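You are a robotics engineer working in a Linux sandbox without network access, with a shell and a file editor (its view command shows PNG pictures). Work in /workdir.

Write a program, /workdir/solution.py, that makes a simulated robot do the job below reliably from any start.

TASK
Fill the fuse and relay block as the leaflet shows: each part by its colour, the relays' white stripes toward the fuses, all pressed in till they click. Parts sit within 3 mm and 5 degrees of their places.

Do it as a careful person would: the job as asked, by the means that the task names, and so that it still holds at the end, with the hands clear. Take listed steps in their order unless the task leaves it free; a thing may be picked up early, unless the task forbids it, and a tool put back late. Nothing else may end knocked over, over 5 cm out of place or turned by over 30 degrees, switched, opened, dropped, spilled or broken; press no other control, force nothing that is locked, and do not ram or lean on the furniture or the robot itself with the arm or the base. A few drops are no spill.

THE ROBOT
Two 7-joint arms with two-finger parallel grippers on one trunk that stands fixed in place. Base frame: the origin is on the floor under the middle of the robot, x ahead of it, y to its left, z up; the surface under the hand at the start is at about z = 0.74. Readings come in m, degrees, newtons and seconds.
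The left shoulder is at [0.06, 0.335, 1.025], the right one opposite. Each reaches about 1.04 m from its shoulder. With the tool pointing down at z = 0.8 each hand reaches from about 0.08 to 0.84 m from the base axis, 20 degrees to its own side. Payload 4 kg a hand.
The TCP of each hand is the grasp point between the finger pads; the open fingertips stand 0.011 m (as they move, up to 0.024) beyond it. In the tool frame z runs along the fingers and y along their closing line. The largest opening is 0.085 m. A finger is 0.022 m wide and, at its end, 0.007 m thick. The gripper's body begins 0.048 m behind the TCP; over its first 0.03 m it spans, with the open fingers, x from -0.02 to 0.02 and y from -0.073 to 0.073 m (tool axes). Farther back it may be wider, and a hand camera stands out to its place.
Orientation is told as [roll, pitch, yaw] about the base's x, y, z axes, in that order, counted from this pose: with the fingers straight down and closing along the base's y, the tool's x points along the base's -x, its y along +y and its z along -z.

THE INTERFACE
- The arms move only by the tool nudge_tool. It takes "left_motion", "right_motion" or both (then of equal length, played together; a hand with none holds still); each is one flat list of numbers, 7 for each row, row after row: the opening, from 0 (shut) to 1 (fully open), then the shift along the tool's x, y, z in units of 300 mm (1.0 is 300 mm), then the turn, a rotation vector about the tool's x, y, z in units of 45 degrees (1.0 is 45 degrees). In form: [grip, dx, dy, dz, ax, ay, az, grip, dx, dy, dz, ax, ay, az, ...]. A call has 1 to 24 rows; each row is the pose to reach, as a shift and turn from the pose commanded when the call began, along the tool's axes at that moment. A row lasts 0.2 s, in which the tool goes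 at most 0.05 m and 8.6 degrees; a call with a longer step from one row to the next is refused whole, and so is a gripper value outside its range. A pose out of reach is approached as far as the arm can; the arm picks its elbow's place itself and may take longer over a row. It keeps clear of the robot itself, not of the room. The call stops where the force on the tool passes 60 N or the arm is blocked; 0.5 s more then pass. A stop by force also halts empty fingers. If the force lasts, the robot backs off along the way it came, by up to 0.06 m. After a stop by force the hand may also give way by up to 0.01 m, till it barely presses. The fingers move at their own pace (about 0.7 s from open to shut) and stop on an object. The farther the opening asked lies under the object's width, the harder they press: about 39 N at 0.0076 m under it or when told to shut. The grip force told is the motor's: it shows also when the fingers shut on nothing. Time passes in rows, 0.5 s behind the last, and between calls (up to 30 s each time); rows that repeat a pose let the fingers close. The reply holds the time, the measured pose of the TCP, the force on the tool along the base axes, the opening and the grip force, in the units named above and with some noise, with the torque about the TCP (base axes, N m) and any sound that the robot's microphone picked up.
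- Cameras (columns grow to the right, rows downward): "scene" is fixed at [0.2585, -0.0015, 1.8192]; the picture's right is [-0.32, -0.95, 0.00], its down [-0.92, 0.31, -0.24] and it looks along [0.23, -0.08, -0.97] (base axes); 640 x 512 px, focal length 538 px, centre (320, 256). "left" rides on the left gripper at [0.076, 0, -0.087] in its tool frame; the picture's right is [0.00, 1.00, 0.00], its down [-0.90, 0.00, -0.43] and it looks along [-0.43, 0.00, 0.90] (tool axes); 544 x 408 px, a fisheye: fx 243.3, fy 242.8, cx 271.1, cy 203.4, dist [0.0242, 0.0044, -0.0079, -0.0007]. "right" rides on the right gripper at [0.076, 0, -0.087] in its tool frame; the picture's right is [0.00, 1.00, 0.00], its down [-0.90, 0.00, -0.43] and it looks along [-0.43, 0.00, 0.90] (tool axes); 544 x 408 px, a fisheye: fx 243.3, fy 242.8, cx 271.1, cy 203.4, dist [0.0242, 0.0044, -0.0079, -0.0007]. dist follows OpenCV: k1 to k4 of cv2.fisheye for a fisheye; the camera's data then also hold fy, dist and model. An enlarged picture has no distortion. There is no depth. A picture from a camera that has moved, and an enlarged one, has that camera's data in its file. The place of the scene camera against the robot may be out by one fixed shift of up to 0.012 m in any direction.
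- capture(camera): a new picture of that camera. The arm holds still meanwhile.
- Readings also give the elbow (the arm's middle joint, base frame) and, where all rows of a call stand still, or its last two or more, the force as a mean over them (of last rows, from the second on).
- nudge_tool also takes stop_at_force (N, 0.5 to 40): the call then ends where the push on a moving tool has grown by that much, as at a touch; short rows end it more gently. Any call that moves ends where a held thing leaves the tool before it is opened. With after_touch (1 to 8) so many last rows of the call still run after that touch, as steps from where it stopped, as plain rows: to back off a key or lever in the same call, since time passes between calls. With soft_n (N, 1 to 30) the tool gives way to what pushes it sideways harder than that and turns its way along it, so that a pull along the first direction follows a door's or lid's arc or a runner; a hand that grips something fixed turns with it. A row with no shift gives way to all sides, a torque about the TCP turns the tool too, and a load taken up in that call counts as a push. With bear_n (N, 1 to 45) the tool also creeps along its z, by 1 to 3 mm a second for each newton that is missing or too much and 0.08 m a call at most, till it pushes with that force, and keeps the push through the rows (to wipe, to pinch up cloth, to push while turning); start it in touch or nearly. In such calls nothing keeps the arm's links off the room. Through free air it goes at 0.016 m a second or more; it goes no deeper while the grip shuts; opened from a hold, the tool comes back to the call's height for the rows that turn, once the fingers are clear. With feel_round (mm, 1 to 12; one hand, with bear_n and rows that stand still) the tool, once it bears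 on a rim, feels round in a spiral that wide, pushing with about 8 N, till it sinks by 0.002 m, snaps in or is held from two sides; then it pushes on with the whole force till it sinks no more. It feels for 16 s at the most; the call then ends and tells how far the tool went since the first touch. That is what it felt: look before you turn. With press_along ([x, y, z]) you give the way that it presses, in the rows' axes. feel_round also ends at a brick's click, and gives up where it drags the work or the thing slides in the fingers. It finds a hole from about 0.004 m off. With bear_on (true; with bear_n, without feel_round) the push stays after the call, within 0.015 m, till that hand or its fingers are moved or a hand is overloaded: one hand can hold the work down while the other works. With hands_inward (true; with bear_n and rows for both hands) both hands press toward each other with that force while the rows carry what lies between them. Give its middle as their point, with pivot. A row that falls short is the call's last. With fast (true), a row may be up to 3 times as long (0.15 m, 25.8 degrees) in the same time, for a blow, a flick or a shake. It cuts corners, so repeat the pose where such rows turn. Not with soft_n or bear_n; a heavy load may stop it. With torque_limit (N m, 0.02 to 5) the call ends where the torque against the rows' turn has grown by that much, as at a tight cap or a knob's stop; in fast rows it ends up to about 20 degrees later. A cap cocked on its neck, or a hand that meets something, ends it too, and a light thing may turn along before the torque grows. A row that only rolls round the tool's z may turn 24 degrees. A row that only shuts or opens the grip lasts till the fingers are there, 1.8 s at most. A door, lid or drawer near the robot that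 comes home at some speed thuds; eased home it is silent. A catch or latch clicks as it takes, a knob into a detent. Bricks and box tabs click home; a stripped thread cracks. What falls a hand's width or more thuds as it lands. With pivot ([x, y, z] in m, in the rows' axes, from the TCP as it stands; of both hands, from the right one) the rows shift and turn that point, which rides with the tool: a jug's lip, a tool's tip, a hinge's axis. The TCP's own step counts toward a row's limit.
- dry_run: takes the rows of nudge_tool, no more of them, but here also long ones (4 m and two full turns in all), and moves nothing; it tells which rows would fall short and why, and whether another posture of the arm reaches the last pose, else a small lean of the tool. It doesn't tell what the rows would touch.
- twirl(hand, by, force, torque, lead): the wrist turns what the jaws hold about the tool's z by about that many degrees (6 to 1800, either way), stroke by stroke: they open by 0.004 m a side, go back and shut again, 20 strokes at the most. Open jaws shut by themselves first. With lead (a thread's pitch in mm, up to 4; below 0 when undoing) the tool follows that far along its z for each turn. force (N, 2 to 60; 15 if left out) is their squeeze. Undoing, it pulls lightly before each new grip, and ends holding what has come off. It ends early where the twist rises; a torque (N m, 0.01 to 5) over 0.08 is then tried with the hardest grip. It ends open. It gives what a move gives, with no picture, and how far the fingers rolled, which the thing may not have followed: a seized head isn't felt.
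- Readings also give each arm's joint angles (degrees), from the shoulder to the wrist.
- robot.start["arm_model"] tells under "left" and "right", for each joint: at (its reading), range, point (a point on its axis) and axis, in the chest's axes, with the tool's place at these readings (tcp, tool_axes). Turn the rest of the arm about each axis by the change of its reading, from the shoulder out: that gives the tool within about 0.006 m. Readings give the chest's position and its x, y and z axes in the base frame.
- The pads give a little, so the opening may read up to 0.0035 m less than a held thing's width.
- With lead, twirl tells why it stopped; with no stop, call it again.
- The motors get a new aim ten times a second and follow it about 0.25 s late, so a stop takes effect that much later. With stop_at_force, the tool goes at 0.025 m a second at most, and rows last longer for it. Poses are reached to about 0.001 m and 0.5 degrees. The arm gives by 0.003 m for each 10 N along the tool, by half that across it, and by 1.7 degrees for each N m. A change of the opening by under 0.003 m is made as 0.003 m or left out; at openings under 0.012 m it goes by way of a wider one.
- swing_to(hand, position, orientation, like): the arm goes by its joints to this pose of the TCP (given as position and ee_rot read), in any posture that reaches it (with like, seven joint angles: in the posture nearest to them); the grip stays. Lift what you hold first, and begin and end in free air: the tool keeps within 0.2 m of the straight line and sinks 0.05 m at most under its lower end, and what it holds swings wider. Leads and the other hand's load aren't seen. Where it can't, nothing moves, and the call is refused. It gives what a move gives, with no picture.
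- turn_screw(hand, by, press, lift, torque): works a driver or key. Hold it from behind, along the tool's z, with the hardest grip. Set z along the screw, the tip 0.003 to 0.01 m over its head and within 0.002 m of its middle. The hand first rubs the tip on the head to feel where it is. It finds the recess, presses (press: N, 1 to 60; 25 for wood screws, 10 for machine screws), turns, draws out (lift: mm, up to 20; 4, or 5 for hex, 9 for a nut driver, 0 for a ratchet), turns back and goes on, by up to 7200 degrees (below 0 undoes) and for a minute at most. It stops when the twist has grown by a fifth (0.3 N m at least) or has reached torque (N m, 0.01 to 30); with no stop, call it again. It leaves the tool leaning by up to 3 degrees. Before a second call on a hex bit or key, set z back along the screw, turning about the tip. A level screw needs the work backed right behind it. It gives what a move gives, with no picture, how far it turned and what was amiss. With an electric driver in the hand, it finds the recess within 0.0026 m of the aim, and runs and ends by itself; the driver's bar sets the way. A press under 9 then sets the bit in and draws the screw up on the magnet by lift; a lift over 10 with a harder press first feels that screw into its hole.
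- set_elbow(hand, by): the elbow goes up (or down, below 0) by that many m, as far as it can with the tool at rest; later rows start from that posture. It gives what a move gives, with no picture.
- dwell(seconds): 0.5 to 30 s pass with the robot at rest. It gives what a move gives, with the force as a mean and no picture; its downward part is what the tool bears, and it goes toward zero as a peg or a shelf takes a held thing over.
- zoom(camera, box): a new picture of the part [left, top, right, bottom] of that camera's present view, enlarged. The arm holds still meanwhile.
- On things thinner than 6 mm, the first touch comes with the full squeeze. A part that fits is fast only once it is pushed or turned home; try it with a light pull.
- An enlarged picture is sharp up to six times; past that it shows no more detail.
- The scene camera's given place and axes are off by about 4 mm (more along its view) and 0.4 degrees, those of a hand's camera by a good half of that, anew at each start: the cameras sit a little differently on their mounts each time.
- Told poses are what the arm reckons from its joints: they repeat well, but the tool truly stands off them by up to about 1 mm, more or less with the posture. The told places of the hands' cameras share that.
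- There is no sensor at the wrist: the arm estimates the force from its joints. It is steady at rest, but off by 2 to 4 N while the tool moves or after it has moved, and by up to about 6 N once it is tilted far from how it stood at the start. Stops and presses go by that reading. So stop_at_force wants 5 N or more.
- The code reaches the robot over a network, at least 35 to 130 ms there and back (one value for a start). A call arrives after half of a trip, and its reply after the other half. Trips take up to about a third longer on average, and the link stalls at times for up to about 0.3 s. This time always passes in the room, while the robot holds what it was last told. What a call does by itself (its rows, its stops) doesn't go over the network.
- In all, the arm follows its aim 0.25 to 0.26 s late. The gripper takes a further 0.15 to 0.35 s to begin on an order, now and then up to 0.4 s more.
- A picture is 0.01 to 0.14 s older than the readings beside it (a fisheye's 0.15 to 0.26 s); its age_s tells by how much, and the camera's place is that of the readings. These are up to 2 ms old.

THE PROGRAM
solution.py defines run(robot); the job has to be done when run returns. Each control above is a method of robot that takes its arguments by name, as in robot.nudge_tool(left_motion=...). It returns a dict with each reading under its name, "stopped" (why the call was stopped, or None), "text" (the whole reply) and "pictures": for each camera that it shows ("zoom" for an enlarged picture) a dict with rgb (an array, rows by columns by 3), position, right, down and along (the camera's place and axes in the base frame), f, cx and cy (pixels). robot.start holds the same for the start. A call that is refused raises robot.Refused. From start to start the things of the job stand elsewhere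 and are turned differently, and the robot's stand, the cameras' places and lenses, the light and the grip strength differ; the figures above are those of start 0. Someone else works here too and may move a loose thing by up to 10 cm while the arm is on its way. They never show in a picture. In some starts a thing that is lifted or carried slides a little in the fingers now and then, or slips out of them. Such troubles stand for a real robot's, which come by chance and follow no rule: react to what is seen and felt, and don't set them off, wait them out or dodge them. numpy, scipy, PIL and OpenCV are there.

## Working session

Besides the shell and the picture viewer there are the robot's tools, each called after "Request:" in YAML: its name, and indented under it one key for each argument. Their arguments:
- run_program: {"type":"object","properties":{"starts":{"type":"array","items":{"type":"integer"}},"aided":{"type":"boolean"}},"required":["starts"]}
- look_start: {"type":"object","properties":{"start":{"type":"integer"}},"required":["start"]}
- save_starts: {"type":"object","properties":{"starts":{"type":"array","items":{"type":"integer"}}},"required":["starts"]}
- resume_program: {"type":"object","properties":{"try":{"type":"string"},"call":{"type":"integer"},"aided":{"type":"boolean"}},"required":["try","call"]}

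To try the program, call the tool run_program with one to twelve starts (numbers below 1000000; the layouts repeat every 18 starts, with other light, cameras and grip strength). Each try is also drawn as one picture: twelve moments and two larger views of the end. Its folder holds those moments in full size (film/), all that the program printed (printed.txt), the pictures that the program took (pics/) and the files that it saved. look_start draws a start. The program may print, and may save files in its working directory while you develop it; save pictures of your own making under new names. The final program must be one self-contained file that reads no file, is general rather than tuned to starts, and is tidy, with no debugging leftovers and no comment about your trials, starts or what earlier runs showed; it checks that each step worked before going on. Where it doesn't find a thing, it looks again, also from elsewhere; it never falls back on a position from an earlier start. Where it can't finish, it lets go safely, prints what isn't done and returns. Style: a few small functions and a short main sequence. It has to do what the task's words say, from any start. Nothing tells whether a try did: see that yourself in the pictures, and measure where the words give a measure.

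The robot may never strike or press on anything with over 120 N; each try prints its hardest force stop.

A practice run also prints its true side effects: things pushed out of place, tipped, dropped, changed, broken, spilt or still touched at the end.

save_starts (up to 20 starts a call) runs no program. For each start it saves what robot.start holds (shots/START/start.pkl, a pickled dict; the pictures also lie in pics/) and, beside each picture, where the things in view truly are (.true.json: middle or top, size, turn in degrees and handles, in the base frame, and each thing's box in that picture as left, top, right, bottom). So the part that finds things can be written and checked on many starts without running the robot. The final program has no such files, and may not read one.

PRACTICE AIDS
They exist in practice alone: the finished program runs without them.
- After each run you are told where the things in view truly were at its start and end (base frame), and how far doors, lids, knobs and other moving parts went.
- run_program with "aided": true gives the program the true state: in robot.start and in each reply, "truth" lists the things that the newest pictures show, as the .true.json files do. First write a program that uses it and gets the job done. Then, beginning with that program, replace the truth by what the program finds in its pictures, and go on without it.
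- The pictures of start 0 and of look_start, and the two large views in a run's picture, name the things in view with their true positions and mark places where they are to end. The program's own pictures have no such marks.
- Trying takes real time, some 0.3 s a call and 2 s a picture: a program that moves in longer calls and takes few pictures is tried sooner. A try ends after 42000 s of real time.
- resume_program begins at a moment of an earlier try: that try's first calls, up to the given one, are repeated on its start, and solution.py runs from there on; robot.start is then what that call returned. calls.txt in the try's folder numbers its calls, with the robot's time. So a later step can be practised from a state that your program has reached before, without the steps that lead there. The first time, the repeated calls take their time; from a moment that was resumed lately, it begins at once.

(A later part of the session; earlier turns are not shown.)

```bash
cd /workdir/dev; wc -l *.py | tail -60; cat build.sh
```

```text
   156 a_geom.py
   132 b_view.py
    40 base0.py
   185 c_arm.py
    78 d_models.py
    20 e11.py
    29 e12.py
    31 e13.py
   336 e_find.py
     4 ed.py
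    11 entry.py
   172 f_plan.py
   436 g_work.py
    12 leaf.py
    16 m1.py
    21 m2.py
    39 m3.py
    38 m4.py
    42 m5.py
    24 m6.py
    79 measure.py
    12 mont.py
     6 stats.py
    11 t1.py
     9 t10.py
    20 t11.py
    21 t12.py
     7 t13.py
     8 t14.py
    16 t15.py
     7 t16.py
    24 t17.py
    17 t2.py
     3 t3.py
    32 t4.py
    22 t5.py
    30 t6.py
    21 t7.py
     8 t8.py
    19 t9.py
     6 v9.py
    70 x_util.py
    32 z_debug.py
  2302 total
cd /workdir/dev; cat a_geom.py b_view.py c_arm.py d_models.py e_find.py f_plan.py g_work.py z_debug.py $1 > ../solution.py; python -c "import ast;ast.parse(open('../solution.py').read())"
```

```bash
cd /workdir/dev; cat a_geom.py b_view.py
```

```text
import functools
import itertools

import cv2
import numpy as np
from scipy.optimize import least_squares, linear_sum_assignment
from scipy.spatial import ConvexHull
from scipy.spatial.transform import Rotation
from scipy.special import expit

X, Y, Z = np.eye(3)


# ---------------------------------------------------------------- geometry

def unit(v):
    return v / np.linalg.norm(v, axis=-1, keepdims=True)


def turn(axis, degrees):
    return Rotation.from_rotvec(np.radians(degrees) * np.asarray(axis, float)).as_matrix()


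def pose(rotation=np.eye(3), place=(0, 0, 0)):
    T = np.eye(4)
    T[:3, :3], T[:3, 3] = rotation, place
    return T


def inverse(T):
    return np.linalg.inv(T)


def shifted(T, by):
    return pose(T[:3, :3], T[:3, 3] + by)


def apply(T, points):
    """Points moved by a pose, or by each of many."""
    return points @ np.swapaxes(T[..., :3, :3], -1, -2) + (T[:3, 3] if T.ndim == 2 else T[..., None, :3, 3])


def gap(A, B):
    """Shift (m) and turn (rotation vector, degrees) that take pose A to pose B, in the base axes."""
    return B[:3, 3] - A[:3, 3], Rotation.from_matrix(B[:3, :3] @ A[:3, :3].T).as_rotvec(degrees=True)


def line(A, B, count=400):
    """Poses evenly spaced from A to B."""
    shift, twist = (np.outer(np.linspace(0, 1, count), change) for change in gap(A, B))
    path = np.tile(A, (count, 1, 1))
    path[:, :3, :3] = Rotation.from_rotvec(twist, degrees=True).as_matrix() @ A[:3, :3]
    path[:, :3, 3] += shift
    return path


def box(x, y, z, paint='body', cut=0.0, cuts='xy xz yz'):
    """A convex solid as (planes, paint). Sides are half sizes or ranges in mm; `cuts` names the chamfered edges."""
    spans = [(-s, s) if np.isscalar(s) else sorted(s) for s in (x, y, z)]
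    faces = {(name, sign): np.append(sign * axis, sign * span[sign > 0])
             for name, axis, span in zip('xyz', np.eye(3), spans) for sign in (-1, 1)}
    planes = list(faces.values())
    for pair in cuts.split() if cut else ():
        for a, b in itertools.product((-1, 1), (-1,) if pair.endswith('-') else (-1, 1)):
            planes.append((faces[pair[0], a] + faces[pair[1], b] - [0, 0, 0, cut]) / np.sqrt(2))
    return np.array(planes) * [1, 1, 1, 0.001], paint


def placed(solid, T):
    normals = solid[0][:, :3] @ T[:3, :3].T
    return np.column_stack([normals, solid[0][:, 3] + normals @ T[:3, 3]]), solid[1]


def outside(planes, points):
    """How far points lie outside a convex solid (a lower bound; below zero inside)."""
    return (points @ planes[:, :3].T - planes[:, 3]).max(-1)


def clip(planes, origins, directions):
    """Where lines enter and leave a convex solid."""
    rate = directions @ planes[:, :3].T
    room = planes[:, 3] - origins @ planes[:, :3].T + 1e-9
    reach = room / np.where(np.abs(rate) < 1e-9, 1e-12, rate)
    leaving = rate > -1e-9
    return np.where(leaving, -np.inf, reach).max(-1), np.where(leaving, reach, np.inf).min(-1)


def edges_of(planes):
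    """The edges of a convex solid: both ends and the two faces' normals."""
    i, j = np.triu_indices(len(planes), 1)
    meet = np.abs((planes[i, :3] * planes[j, :3]).sum(1)) < 0.999
    a, b = planes[i[meet]], planes[j[meet]]
    along = unit(np.cross(a[:, :3], b[:, :3]))
    heights = np.column_stack([a[:, 3], b[:, 3], np.zeros(len(a))])
    origin = np.linalg.solve(np.stack([a[:, :3], b[:, :3], along], 1), heights[..., None])[..., 0]
    first, last = clip(planes, origin, along)
    real = last - first > 1e-5
    ends = [origin[real] + t[real, None] * along[real] for t in (first, last)]
    return ends[0], ends[1], a[real, :3], b[real, :3]


def hidden(solids, points, eye):
    rays = eye - points
    blocked = np.zeros(len(points), bool)
    for planes, _ in solids:
        first, last = clip(planes, points, rays)
        blocked |= (np.minimum(last, 1) - np.maximum(first, 0)) * np.linalg.norm(rays, axis=1) > 5e-5
    return blocked


def clearance(moving, poses, fixed, enough=0.006):
    """The least gap between boxes carried in each of many poses and fixed boxes; below zero where they overlap."""
    def measures(solids):
        planes = np.array([planes[:6] for planes, _ in solids])
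        axes, high, low = planes[:, 1::2, :3], planes[:, 1::2, 3], -planes[:, ::2, 3]
        return axes, np.einsum('ni,nij->nj', (high + low) / 2, axes), (high - low) / 2
    own_axes, own_centres, own_halves = measures(moving)
    centres, gaps = apply(poses, own_centres), np.full(len(poses), enough)
    reach, flat = np.linalg.norm(own_halves, axis=1) + enough, centres.reshape(-1, 3)
    for axes, centre, half in zip(*measures(fixed)):
        offsets = ((flat - centre) @ axes.T).reshape(centres.shape)
        k, j = np.nonzero(((np.abs(offsets) - half).clip(0) ** 2).sum(2) < reach ** 2)
        turned = own_axes[j] @ poses[k, :3, :3].transpose(0, 2, 1) @ axes.T
        crossed = np.cross(turned[:, :, None], np.eye(3)).reshape(-1, 9, 3)
        ways = np.concatenate([turned, np.broadcast_to(np.eye(3), turned.shape), unit(crossed + 1e-9)], 1)
        spans = np.abs(ways) @ half + (np.abs(ways @ turned.transpose(0, 2, 1)) * own_halves[j, None]).sum(2)
        np.minimum.at(gaps, k, (np.abs((ways * offsets[k, j, None]).sum(2)) - spans).max(1))
    return gaps


class Shape:
    """A union of convex solids stacked along z, with points sampled along its edges."""

    def __init__(self, solids, step=0.0015):
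        self.solids = solids
        found = [edges_of(planes) for planes, _ in solids]
        self.hulls = [np.unique(np.concatenate(edges[:2]).round(6), axis=0) for edges in found]
        self.corners = np.concatenate(self.hulls)
        self.radius = np.linalg.norm(self.corners, axis=1).max()
        self.paints = list(dict.fromkeys(paint for _, paint in solids))
        sharp = [edges for edges, (_, paint) in zip(found, solids) if paint != 'wires']
        a, b, n1, n2 = (np.concatenate(column) for column in zip(*sharp))
        counts = (np.linalg.norm(b - a, axis=1) / step - 0.4).astype(int).clip(0)
        edge = np.repeat(np.arange(len(a)), counts)
        share = np.concatenate([(np.arange(n) + 1) / (n + 1) for n in counts])
        self.points = a[edge] + share[:, None] * (b - a)[edge]
        self.tangents = unit(b - a)[edge]
        self.normals = n1[edge], n2[edge]

    def seen_from(self, eye):
        """The edge points that show from a place in the shape's frame, and which of them are on an outline."""
        rays = unit(eye - self.points)
        facing = [(n * rays).sum(1) > 0.03 for n in self.normals]
        index = np.flatnonzero(facing[0] | facing[1])
        index = index[~hidden(self.solids, self.points[index], eye)]
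        return index, (facing[0] != facing[1])[index]


# ---------------------------------------------------------------- pictures

class View:
    """An undistorted picture with its camera's pose (x right, y down, z along)."""

    def __init__(self, picture):
        axes = np.column_stack([picture[name] for name in ('right', 'down', 'along')])
        self.told = pose(Rotation.from_matrix(axes).as_matrix(), picture['position'])
        self.adjust(np.eye(4))
        self.f, self.centre = picture['f'], np.array([picture['cx'], picture['cy']]) - 0.5
        tone = np.log(cv2.GaussianBlur(picture['rgb'].astype(np.float32), (0, 0), 0.8) + 25)
        self.image, self.size, self.blockers = (1e4 * tone).astype(np.uint16), np.array(tone.shape[1::-1]), []
        plain = tone[::4, ::4].reshape(-1, 3)
        plain = plain[np.ptp(plain, axis=1) < max(0.2, np.percentile(np.ptp(plain, axis=1), 5))]
        self.white = np.median(plain[plain[:, 1] >= np.percentile(plain[:, 1], 40)], 0)

    def adjust(self, mount, white=None):
        """Corrects for how the camera truly sits and for the tone that the table usually has in it."""
        self.pose = self.told @ mount
        self.eye = self.pose[:3, 3]
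        if white is not None:
            self.white = white + np.clip(self.white[1] - white[1], -0.1, 0.1)

    def project(self, points):
        local = (points - self.eye) @ self.pose[:3, :3]
        return self.centre + self.f * local[..., :2] / np.maximum(local[..., 2:], 1e-3)

    def rays(self, pixels):
        flat = (pixels - self.centre) / self.f
        return unit(np.concatenate([flat, np.ones_like(flat[..., :1])], -1) @ self.pose[:3, :3].T)

    def scale(self, points):
        """Pixels for a metre at these points."""
        return self.f / np.maximum((points - self.eye) @ self.pose[:3, 2], 1e-3)

    def shows(self, points, border=3):
        pixels = self.project(points)
        inside = ((pixels > border) & (pixels < self.size - 1 - border)).all(-1)
        inside[inside] = ~hidden(self.blockers, points[inside], self.eye)
        return inside

    def sample(self, pixels):
        flat = pixels.reshape(len(pixels), -1, 2).astype(np.float32)
        values = cv2.remap(self.image, flat, None, cv2.INTER_LINEAR, borderMode=cv2.BORDER_REPLICATE)
        return values.reshape(*pixels.shape[:-1], 3) * np.float32(1e-4) - self.white

    def tones(self, points):
        return self.sample(self.project(points))

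    def colours(self, points):
        """Red over green, blue over green and brightness at these points, as logarithms against the table's."""
        red, green, blue = np.moveaxis(self.tones(points), -1, 0)
        return np.stack([red - green, blue - green, np.maximum(np.maximum(red, green), blue)], -1)


def find_edges(view, points, tangents, reach):
    """Searches across model edges for steps in colour.

    Gives the way across each edge, the step's distance along it (m) and how clear it is (0 to 1)."""
    pixels, scale = view.project(points), view.scale(points)
    along = unit(view.project(points + 1e-4 * tangents) - pixels + 1e-9)
    across = along[:, ::-1] * [-1, 1]
    half = int(2.5 * reach * np.median(scale)) + 4
    steps = np.arange(-half, half + 1)
    grid = (pixels[:, None, None] + steps[:, None, None] * across[:, None, None]
            + np.array([-3, -1.5, 0, 1.5, 3])[:, None] * along[:, None, None])
    profile = view.sample(grid).mean(2)
    slope = np.linalg.norm(profile[:, 2:] - profile[:, :-2], axis=2)
    before, peak, after = slope[:, :-2], slope[:, 1:-1], slope[:, 2:]
    place = (steps[2:-2] + 0.5 * (after - before) / np.maximum(2 * peak - before - after, 1e-6)) / scale[:, None]
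    clear = np.where((peak >= before) & (peak > after), peak ** 2 / (peak ** 2 + 0.07 ** 2), 0)
    best = (clear * np.exp(-0.5 * (place / reach) ** 2)).argmax(1)[:, None]
    offset, clear = (np.take_along_axis(a, best, 1)[:, 0] for a in (place, clear))
    ways = across @ view.pose[:3, :2].T
    ways -= ((across * (pixels - view.centre)).sum(1) / view.f)[:, None] * view.pose[:3, 2]
    return ways, np.where(clear > 0, offset, 0), clear


def pulls(shape, T, view, reach):
    """Weighted equations for the small motion (see `lever`) that takes a shape onto its edges in one picture."""
    points, outline, ways, offset, clear = match(shape, T, view, reach)
    weight = np.sqrt(clear * np.where(outline, 1, 0.5) / (1 + (offset / reach / 0.6) ** 2)) / (0.0001 + reach / 2)
    return np.hstack([ways, np.cross(points, ways)]) * weight[:, None], offset * weight


def lever(T):
    """Turns a small shift (m) and turn (degrees) in a frame's axes into a motion about the base's origin."""
    R = np.radians(T[:3, :3])
    return np.block([[T[:3, :3], np.cross(T[:3, 3], R.T).T], [np.zeros((3, 3)), R]])


def motion(step):
    return pose(Rotation.from_rotvec(step[3:6], degrees=True).as_matrix(), step[:3])


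def solve(equations, slack, drift):
    """The least-squares step, for unknowns that have drifted from their first values and are held to them by `slack`."""
    rows, sides = zip(*equations, (np.diag(1 / np.array(slack)), -np.array(drift) / slack))
    return np.linalg.lstsq(np.vstack(rows) * slack, np.concatenate(sides), rcond=None)[0] * slack


def fit(shape, T, views, reaches, slack=(0.01,) * 3 + (20,) * 3, axes=np.eye(3)):
    """Moves a shape onto its edges in the pictures. `slack` is how far it may go along and about `axes` (m, degrees)."""
    drift = np.zeros(6 + 3 * len(views))
    slack = np.append(slack, np.full(3 * len(views), 0.0002 if len(views) > 1 else 1e-6))
    for reach in reaches:
        frame, equations = pose(axes, T[:3, 3]), []
        for view, own in zip(views, np.eye(len(views))):
            rows, sides = pulls(shape, T, view, reach)
            equations.append((np.hstack([rows @ lever(frame), np.kron(own, rows[:, :3])]), sides))
        step = solve(equations, slack, drift)
        drift[:6] += step[:6]
        T = frame @ motion(step) @ inverse(frame) @ T
    return T


def match(shape, T, view, reach):
    index, outline = shape.seen_from(apply(inverse(T), view.eye))
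    shown = view.shows(apply(T, shape.points[index]))
    points = apply(T, shape.points[index[shown]])
    if not len(points):
        return points, np.zeros(0, bool), points, np.zeros(0), np.zeros(0)
    return points, outline[shown], *find_edges(view, points, shape.tangents[index[shown]] @ T[:3, :3].T, reach)


def agreement(shape, T, views, reach=0.0004):
    """The share of the shape's visible outline that lies on edges in the pictures."""
    found = [match(shape, T, view, reach) for view in views]
    marks = np.concatenate([(clear * np.exp(-0.5 * (offset / reach) ** 2))[outline] for _, outline, _, offset, clear in found])
    return marks.sum() / max(len(marks), 20)
```

```bash
cd /workdir/dev; cat c_arm.py d_models.py
```

```text
# ---------------------------------------------------------------- the arms

POINTING_DOWN = np.diag([-1.0, 1.0, -1.0])
WIDEST = 0.0852


def upright(yaw, place, tilt=0):
    """A pose of the tool that points down, or leans toward its camera's side."""
    return pose(turn(Z, yaw) @ turn(Y, -tilt) @ POINTING_DOWN, place)


def spin(axis, angles):
    """Turns about one axis by many angles (radians)."""
    cross, angles = np.cross(np.eye(3), axis), angles[..., None, None]
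    return np.eye(3) + np.sin(angles) * cross + (1 - np.cos(angles)) * (cross @ cross)


class Chain:
    """The kinematics of one arm."""

    def __init__(self, model, chest):
        self.at, self.limits = np.array(model['at']), np.array(model['range'])
        self.points, self.axes = apply(chest, np.array(model['point'])), np.array(model['axis']) @ chest[:3, :3].T
        self.tool = chest @ pose(np.array(model['tool_axes']).T, model['tcp'])
        joints, straight = self.forward(np.zeros((1, 7)))
        self.shoulder = joints[0, 1]
        self.lengths = np.diff(np.append(joints[0, 1::2, 2], straight[0, 2, 3]))
        self.straight = straight[0, :3, :3]
        self.side = -np.sign(self.axes[0, 2])

    def forward(self, angles):
        """The joints' places and the tool's pose for each row of joint angles."""
        T, joints = np.tile(np.eye(4), (len(angles), 1, 1)), []
        for point, axis, change in zip(self.points, self.axes, np.radians(angles - self.at).T):
            joints.append(T[:, :3, :3] @ point + T[:, :3, 3])
            link = np.tile(np.eye(4), (len(angles), 1, 1))
            link[:, :3, :3] = spin(unit(axis), change)
            link[:, :3, 3] = point - link[:, :3, :3] @ point
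            T = T @ link
        return np.stack(joints, 1), T @ self.tool

    def postures(self, poses):
        """Joint angles that reach each pose, one row for each swivel of the elbow, and how awkward each is."""
        upper, fore, hand = self.lengths
        span = (poses[:, :3, 3] - hand * poses[:, :3, 2] - self.shoulder)[:, None]
        distance, way = np.linalg.norm(span, axis=2, keepdims=True), unit(span)
        foot = ((upper ** 2 - fore ** 2 + distance ** 2) / (2 * distance)).clip(-upper, upper)
        swivel, up = np.radians(np.arange(-50, 51, 10))[:, None], unit(Z - way[..., 2:] * way)
        elbow = foot * way + np.sqrt(upper ** 2 - foot ** 2) * (np.cos(swivel) * up + np.sin(swivel) * np.cross(way, up))
        R, angles = np.eye(3), []
        for link in (elbow, span - elbow, poses[:, None, :3, 2]):
            x, y, z = np.moveaxis((unit(link)[..., None, :] @ R)[..., 0, :], -1, 0)
            angles += [np.arctan2(y, x), np.arccos(z.clip(-1, 1))]
            R = R @ spin(Z, angles[-2]) @ spin(Y, angles[-1])
        roll = np.swapaxes(R, -1, -2) @ poses[:, None, :3, :3] @ self.straight.T
        angles.append(np.arctan2(roll[..., 1, 0], roll[..., 0, 0]))
        angles = np.degrees(np.stack(angles, -1)) * [-self.side, 1, self.side, 1, self.side, 1, self.side]
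        room = np.minimum(angles - self.limits[:, 0], self.limits[:, 1] - angles)
        room[..., 3] *= 1.5
        room[..., [3, 5]] = np.minimum(room[..., [3, 5]], angles[..., [3, 5]] - 12)
        cost = swivel[:, 0] ** 2 + 2 * ((1 - room / 30).clip(0) ** 2).sum(-1)
        return angles, np.where(room.min(-1) > 7, cost, np.inf)

    def strain(self, poses, lift):
        """How awkward it is to reach each pose and to rise from it."""
        (low, cost), (high, more) = self.postures(poses), self.postures(pose(place=lift * Z) @ poses)
        return np.where(np.abs(high - low).max(-1) < 70, np.maximum(cost, more), np.inf).min(1)

    def posture(self, T):
        angles, cost = self.postures(T[None])
        return angles[0, cost.argmin()]


class Arm:
    """One arm with its gripper and camera."""

    def __init__(self, robot, name):
        self.robot, self.name = robot, name
        start = robot.start
        self.chain = Chain(start['arm_model'][name], pose(np.array(start['chest axes']).T, start['chest position']))
        self.side, self.lens = self.chain.side, start['pictures'][name]
        self.opening, self.mount, self.white, self.clicks = WIDEST, np.eye(4), None, 0
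        self.read(start)
        self.camera = inverse(self.pose) @ View(self.lens).pose
        self.home = upright(-90 * self.side, (0.45, 0.5 * self.side, 1.0))

    def read(self, reply):
        def reading(what):
            return np.array(reply[f'{self.name}_{what}'])
        self.pose = pose(Rotation.from_euler('xyz', reading('ee_rot'), degrees=True).as_matrix() @ POINTING_DOWN,
                         reading('position'))
        self.angles, self.force, self.width = reading('joint angles'), reading('contact_force'), reading('grip_width')
        self.clicks += any(sound in str(reply.get('heard')) for sound in ('snap', 'click'))
        self.reply = reply
        heard(self, reply)
        return reply.get('stopped')

    def holds(self):
        return self.opening == 0 and self.width > 0.003

    def at(self, T, reach=0.004, angle=3):
        shift, twist = gap(self.pose, T)
        return np.linalg.norm(shift) < reach and np.linalg.norm(twist) < angle

    def play(self, steps, **options):
        """Runs rows given as (shift, turn) in the base axes; gives the reason if it was stopped."""
        R = self.pose[:3, :3]
        rows = [[self.opening / WIDEST, *(shift @ R / 0.3), *(twist @ R / 45)] for shift, twist in steps]
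        return self.read(self.robot.nudge_tool(**{f'{self.name}_motion': np.ravel(rows).tolist()}, **options))

    def follow(self, path, pace=0.04, **options):
        """Goes along a dense path of poses, easing out at the end; gives the reason if it was stopped."""
        turns = Rotation.from_matrix(path[1:, :3, :3] @ path[:-1, :3, :3].transpose(0, 2, 1)).magnitude()
        lengths = np.maximum(np.linalg.norm(np.diff(path[:, :3, 3], axis=0), axis=1) / pace, np.degrees(turns) / 7)
        run = np.append(0, np.cumsum(lengths + 1e-9))
        count = int(run[-1]) + 1
        marks = np.append(np.arange(1, count), [count - 0.3, count, count]) / count * run[-1]
        rows = path[np.searchsorted(run, marks - 1e-12).clip(0, len(path) - 1)]
        for batch in np.array_split(rows, (len(rows) + 21) // 22):
            steps = [gap(self.pose, T) for T in batch]
            if np.linalg.norm(steps[0][0]) > 0.049 or np.linalg.norm(steps[0][1]) > 8.5:
                return 'fell behind'
            stopped = self.play(steps, **options)
            if stopped:
                return stopped

    def move(self, goal, **options):
        return self.follow(line(self.pose, goal), **options)

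    def settle(self, goal):
        """A short move that is repeated until it is exact."""
        for _ in range(3):
            if not self.at(goal, 0.0004, 0.35):
                self.move(goal, pace=0.01)

    def rise(self, height, pace=0.015):
        return self.move(shifted(self.pose, height * Z), pace=pace)

    def route(self, start, goal, via):
        """A path on which the hand turns the way that its joints allow: straight through `via`, or as the joints go."""
        share = np.linspace(0, 1, 1000)
        path = self.chain.forward(self.angles + share[:, None] * (self.chain.posture(goal) - self.angles))[1]
        shift, twist = (np.outer(1 - share, a) + np.outer(share, b) for a, b in zip(gap(path[0], start), gap(path[-1], goal)))
        path[:, :3, :3] = Rotation.from_rotvec(twist, degrees=True).as_matrix() @ path[:, :3, :3]
        path[:, :3, 3] += shift
        if via is not None:
            places = np.array([start[:3, 3], *via, goal[:3, 3]])
            run = np.append(0, np.cumsum(np.linalg.norm(np.diff(places, axis=0), axis=1) + 1e-6))
            path[:, :3, 3] = np.column_stack([np.interp(share * run[-1], run, column) for column in places.T])
        path[:, 2, 3] = path[:, 2, 3].clip(min(start[2, 3], goal[2, 3]))
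        return path

    def swing(self, goal):
        tilt = Rotation.from_matrix(goal[:3, :3] @ POINTING_DOWN).as_euler('xyz', degrees=True)
        return self.read(self.robot.swing_to(hand=self.name, position=goal[:3, 3].tolist(), orientation=tilt.tolist(),
                                             like=self.chain.posture(goal).tolist()))

    def grip(self, opening):
        opening = float(np.clip(opening, 0, WIDEST))
        if opening != self.opening:
            self.opening = opening
            self.play([(np.zeros(3), np.zeros(3))] * 2)

    def bear(self, newtons, shift=np.zeros(3), rows=6, **options):
        """Presses straight down with a force, while going sideways by `shift`."""
        steps = [(shift * share, np.zeros(3)) for share in np.linspace(0, 1, rows)]
        return self.play(steps, bear_n=newtons, press_along=(-self.pose[2, :3]).tolist(), **options)

    def look(self, centre, radius):
        """An enlarged picture of the space round a place."""
        local = apply(inverse(self.pose @ self.camera), centre + radius * np.vstack([np.eye(3), -np.eye(3)]))
        aside = np.hypot(local[:, 0], local[:, 1]) + 1e-9
        angle = np.arctan2(aside, local[:, 2])
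        bent = angle * np.polyval(np.append(self.lens['dist'][::-1], 1), angle ** 2)
        pixels = local[:, :2] * (self.lens['f'] * bent / aside)[:, None] + [self.lens['cx'], self.lens['cy']]
        size = self.lens['rgb'].shape[1::-1]
        low, high = np.clip(pixels.min(0), 0, np.subtract(size, 30)), np.clip(pixels.max(0), 30, size)
        reply = self.robot.zoom(camera=self.name, box=[int(v) for v in (*low, *high + 0.99)])
        heard(self, reply)
        view = View(reply['pictures']['zoom'])
        view.adjust(self.mount, self.white)
        view.blockers = [placed(solid, self.pose) for solid in hand_solids(self.width)[:7]]
        return view


# ---------------------------------------------------------------- the things (sizes in mm)

def around(centre, half):
    return centre - half, centre + half


TABLE, TRAY_TOP, BLOCK_TOP = 0.74, 0.758, 0.785
RELAY_PINS = [(8.4, 0, False), (-7.5, 0, True), (0, 8.4, True), (0, -8.4, True)]
SHAPES = {
    'relay': Shape([box(14, 14, 13.5, cut=1.5),
                    box((-12.2, -7.5), 11.8, (13.5, 13.8), 'white'), box((-4.4, 12.2), 8.8, (13.5, 13.8), 'label'),
                    *[box(around(x, 3.2 if lengthwise else 0.4), around(y, 0.4 if lengthwise else 3.2), (-24.5, -13.5),
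                          'brass', 1.2, 'xz-' if lengthwise else 'yz-') for x, y, lengthwise in RELAY_PINS]]),
    'blade': Shape([box(13.5, 3.75, (-11, 8), cut=0.8), box(14.6, 4.65, (7, 11), cut=0.8),
                    box(7, 3.5, (11, 11.3), 'label'),
                    *[box(around(x, 4), 0.4, (-23, -11), 'steel', 1.3, 'xz-') for x in (-8, 8)]]),
    'cartridge': Shape([box(7.55, 9.05, 14.55, cut=1.3, cuts='xz- yz-'), box(4, 6, (14.55, 14.95), 'label')]),
    'plug': Shape([box(18, 10, 13, cut=2), box(11, 6.1, (-25, -13), cut=1.3, cuts='xz- yz-'),
                   *[box(around(x, 1.8), 6, (13, 28), 'wires') for x in (-9.3, 0, 9.3)]]),
}
SOCKETS = {
    'relay': [(56, 92 - 46 * k) for k in range(5)],
    'blade': [(0, 95 - 38 * k) for k in range(6)],
    'cartridge': [(-54, 92 - 46 * k) for k in range(5)],
    'plug': [(40, -143), (-40, -143)],
}
PLAN = {
    'relay': ['black', 'blue', 'grey', 'black', 'blue'],
    'blade': ['yellow', 'red', 'green', 'orange', 'yellow', 'blue'],
    'cartridge': ['green', 'pink', 'yellow', 'pink', 'red'],
    'plug': ['white', 'brown'],
}


def block_face():
    def patch(x, y, long, wide, layer, paint):
        return box(around(x, long), around(y, wide), (0.01 * layer - 0.01, 0.01 * layer), paint)
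    pads = {'relay': (15, 15), 'blade': (15.1, 6.1), 'cartridge': (13.05, 13.05), 'plug': (15.55, 15.55)}
    solids = [box(85, (-169, 120.5), (-0.1, 0))]
    solids += [patch(*place, *pads[kind], 2, 'pad') for kind in SOCKETS for place in SOCKETS[kind]]
    solids += [patch(x + dx, y + dy, *((3.8, 1.3) if lengthwise else (1.3, 3.8)), 4, 'body')
               for x, y in SOCKETS['relay'] for dx, dy, lengthwise in RELAY_PINS]
    solids += [patch(x + dx, y, 4.7, 1.3, 4, 'body') for x, y in SOCKETS['blade'] for dx in (-8, 8)]
    return Shape(solids, step=0.003)


LEAN = pose(turn(Y, 30))
SHAPES.update(block=block_face(), tray=Shape([box(85, 85, (-18, 0))], step=0.005),
              leaflet=Shape([placed(box((0, 0.1), *sides), LEAN) for sides in (
                  (210, (2, 8)), ((-210, -204), (8, 60)), ((204, 210), (8, 60)))], step=0.004))
BODIES = {
    'relay': [box(14, 14, 13.5), box((-11, 9), 9, (-24.5, -13.5))],
    'blade': [box(14.2, 4.4, 11), box(12, 0.5, (-23, -11))],
    'cartridge': [box(7.55, 9.05, 14.55)],
    'plug': [box(18, 10, 13), box(11, 6.1, (-25, -13)), box(11, 6, (13, 28))],
    'block': [box(85, (-169, 121), (-45, 0)), box(88, (-160, 112), (-45, -4)),
              *[box(around(x, 10), (-186, 138), (-45, -40)) for x in (-50, 50)],
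              *[box(around(x, 5.5), (-183, 135), (-45, -35)) for x in (-50, 50)]],
    'tray': [box(85, 85, (-18, 0))],
    'leaflet': [placed(box((-4, 8), 215, (0, 302)), LEAN), box((0, 195), 215, (0, 4))],
}


def tip_reach(width):
    """How far the fingertips stand beyond the TCP at an opening (m)."""
    return 0.024 - 0.057 + np.sqrt(0.057 ** 2 - (width / 2 - 0.0063) ** 2)


def hand_solids(width, spread=0.0):
    """Boxes round the gripper, with the fingers anywhere between an opening and `spread` wider on each side."""
    half, tip, more = 500 * width, 1000 * tip_reach(width), 1000 * spread
    fingers = [box(x, (side * (half + y[0]), side * (half + y[1] + more)), (tip + z[0], tip + z[1]))
               for x, y, z in [(11, (0, 7.5), (-37.5, 0)), (7.5, (7.5, 14.5), (-38, -4)), (14, (0, 32), (-60, -37))]
               for side in (-1, 1)]
    return fingers + [box(19.5, 68, (-90, -35)), box(41, 41, (-190, -75)), box(45, 45, (-370, -190)),
                      box((38, 103), 17, (-122, -82)), box((-58, -30), 19, (-127, -82)), box((0, 80), 48, (-170, -140))]
```

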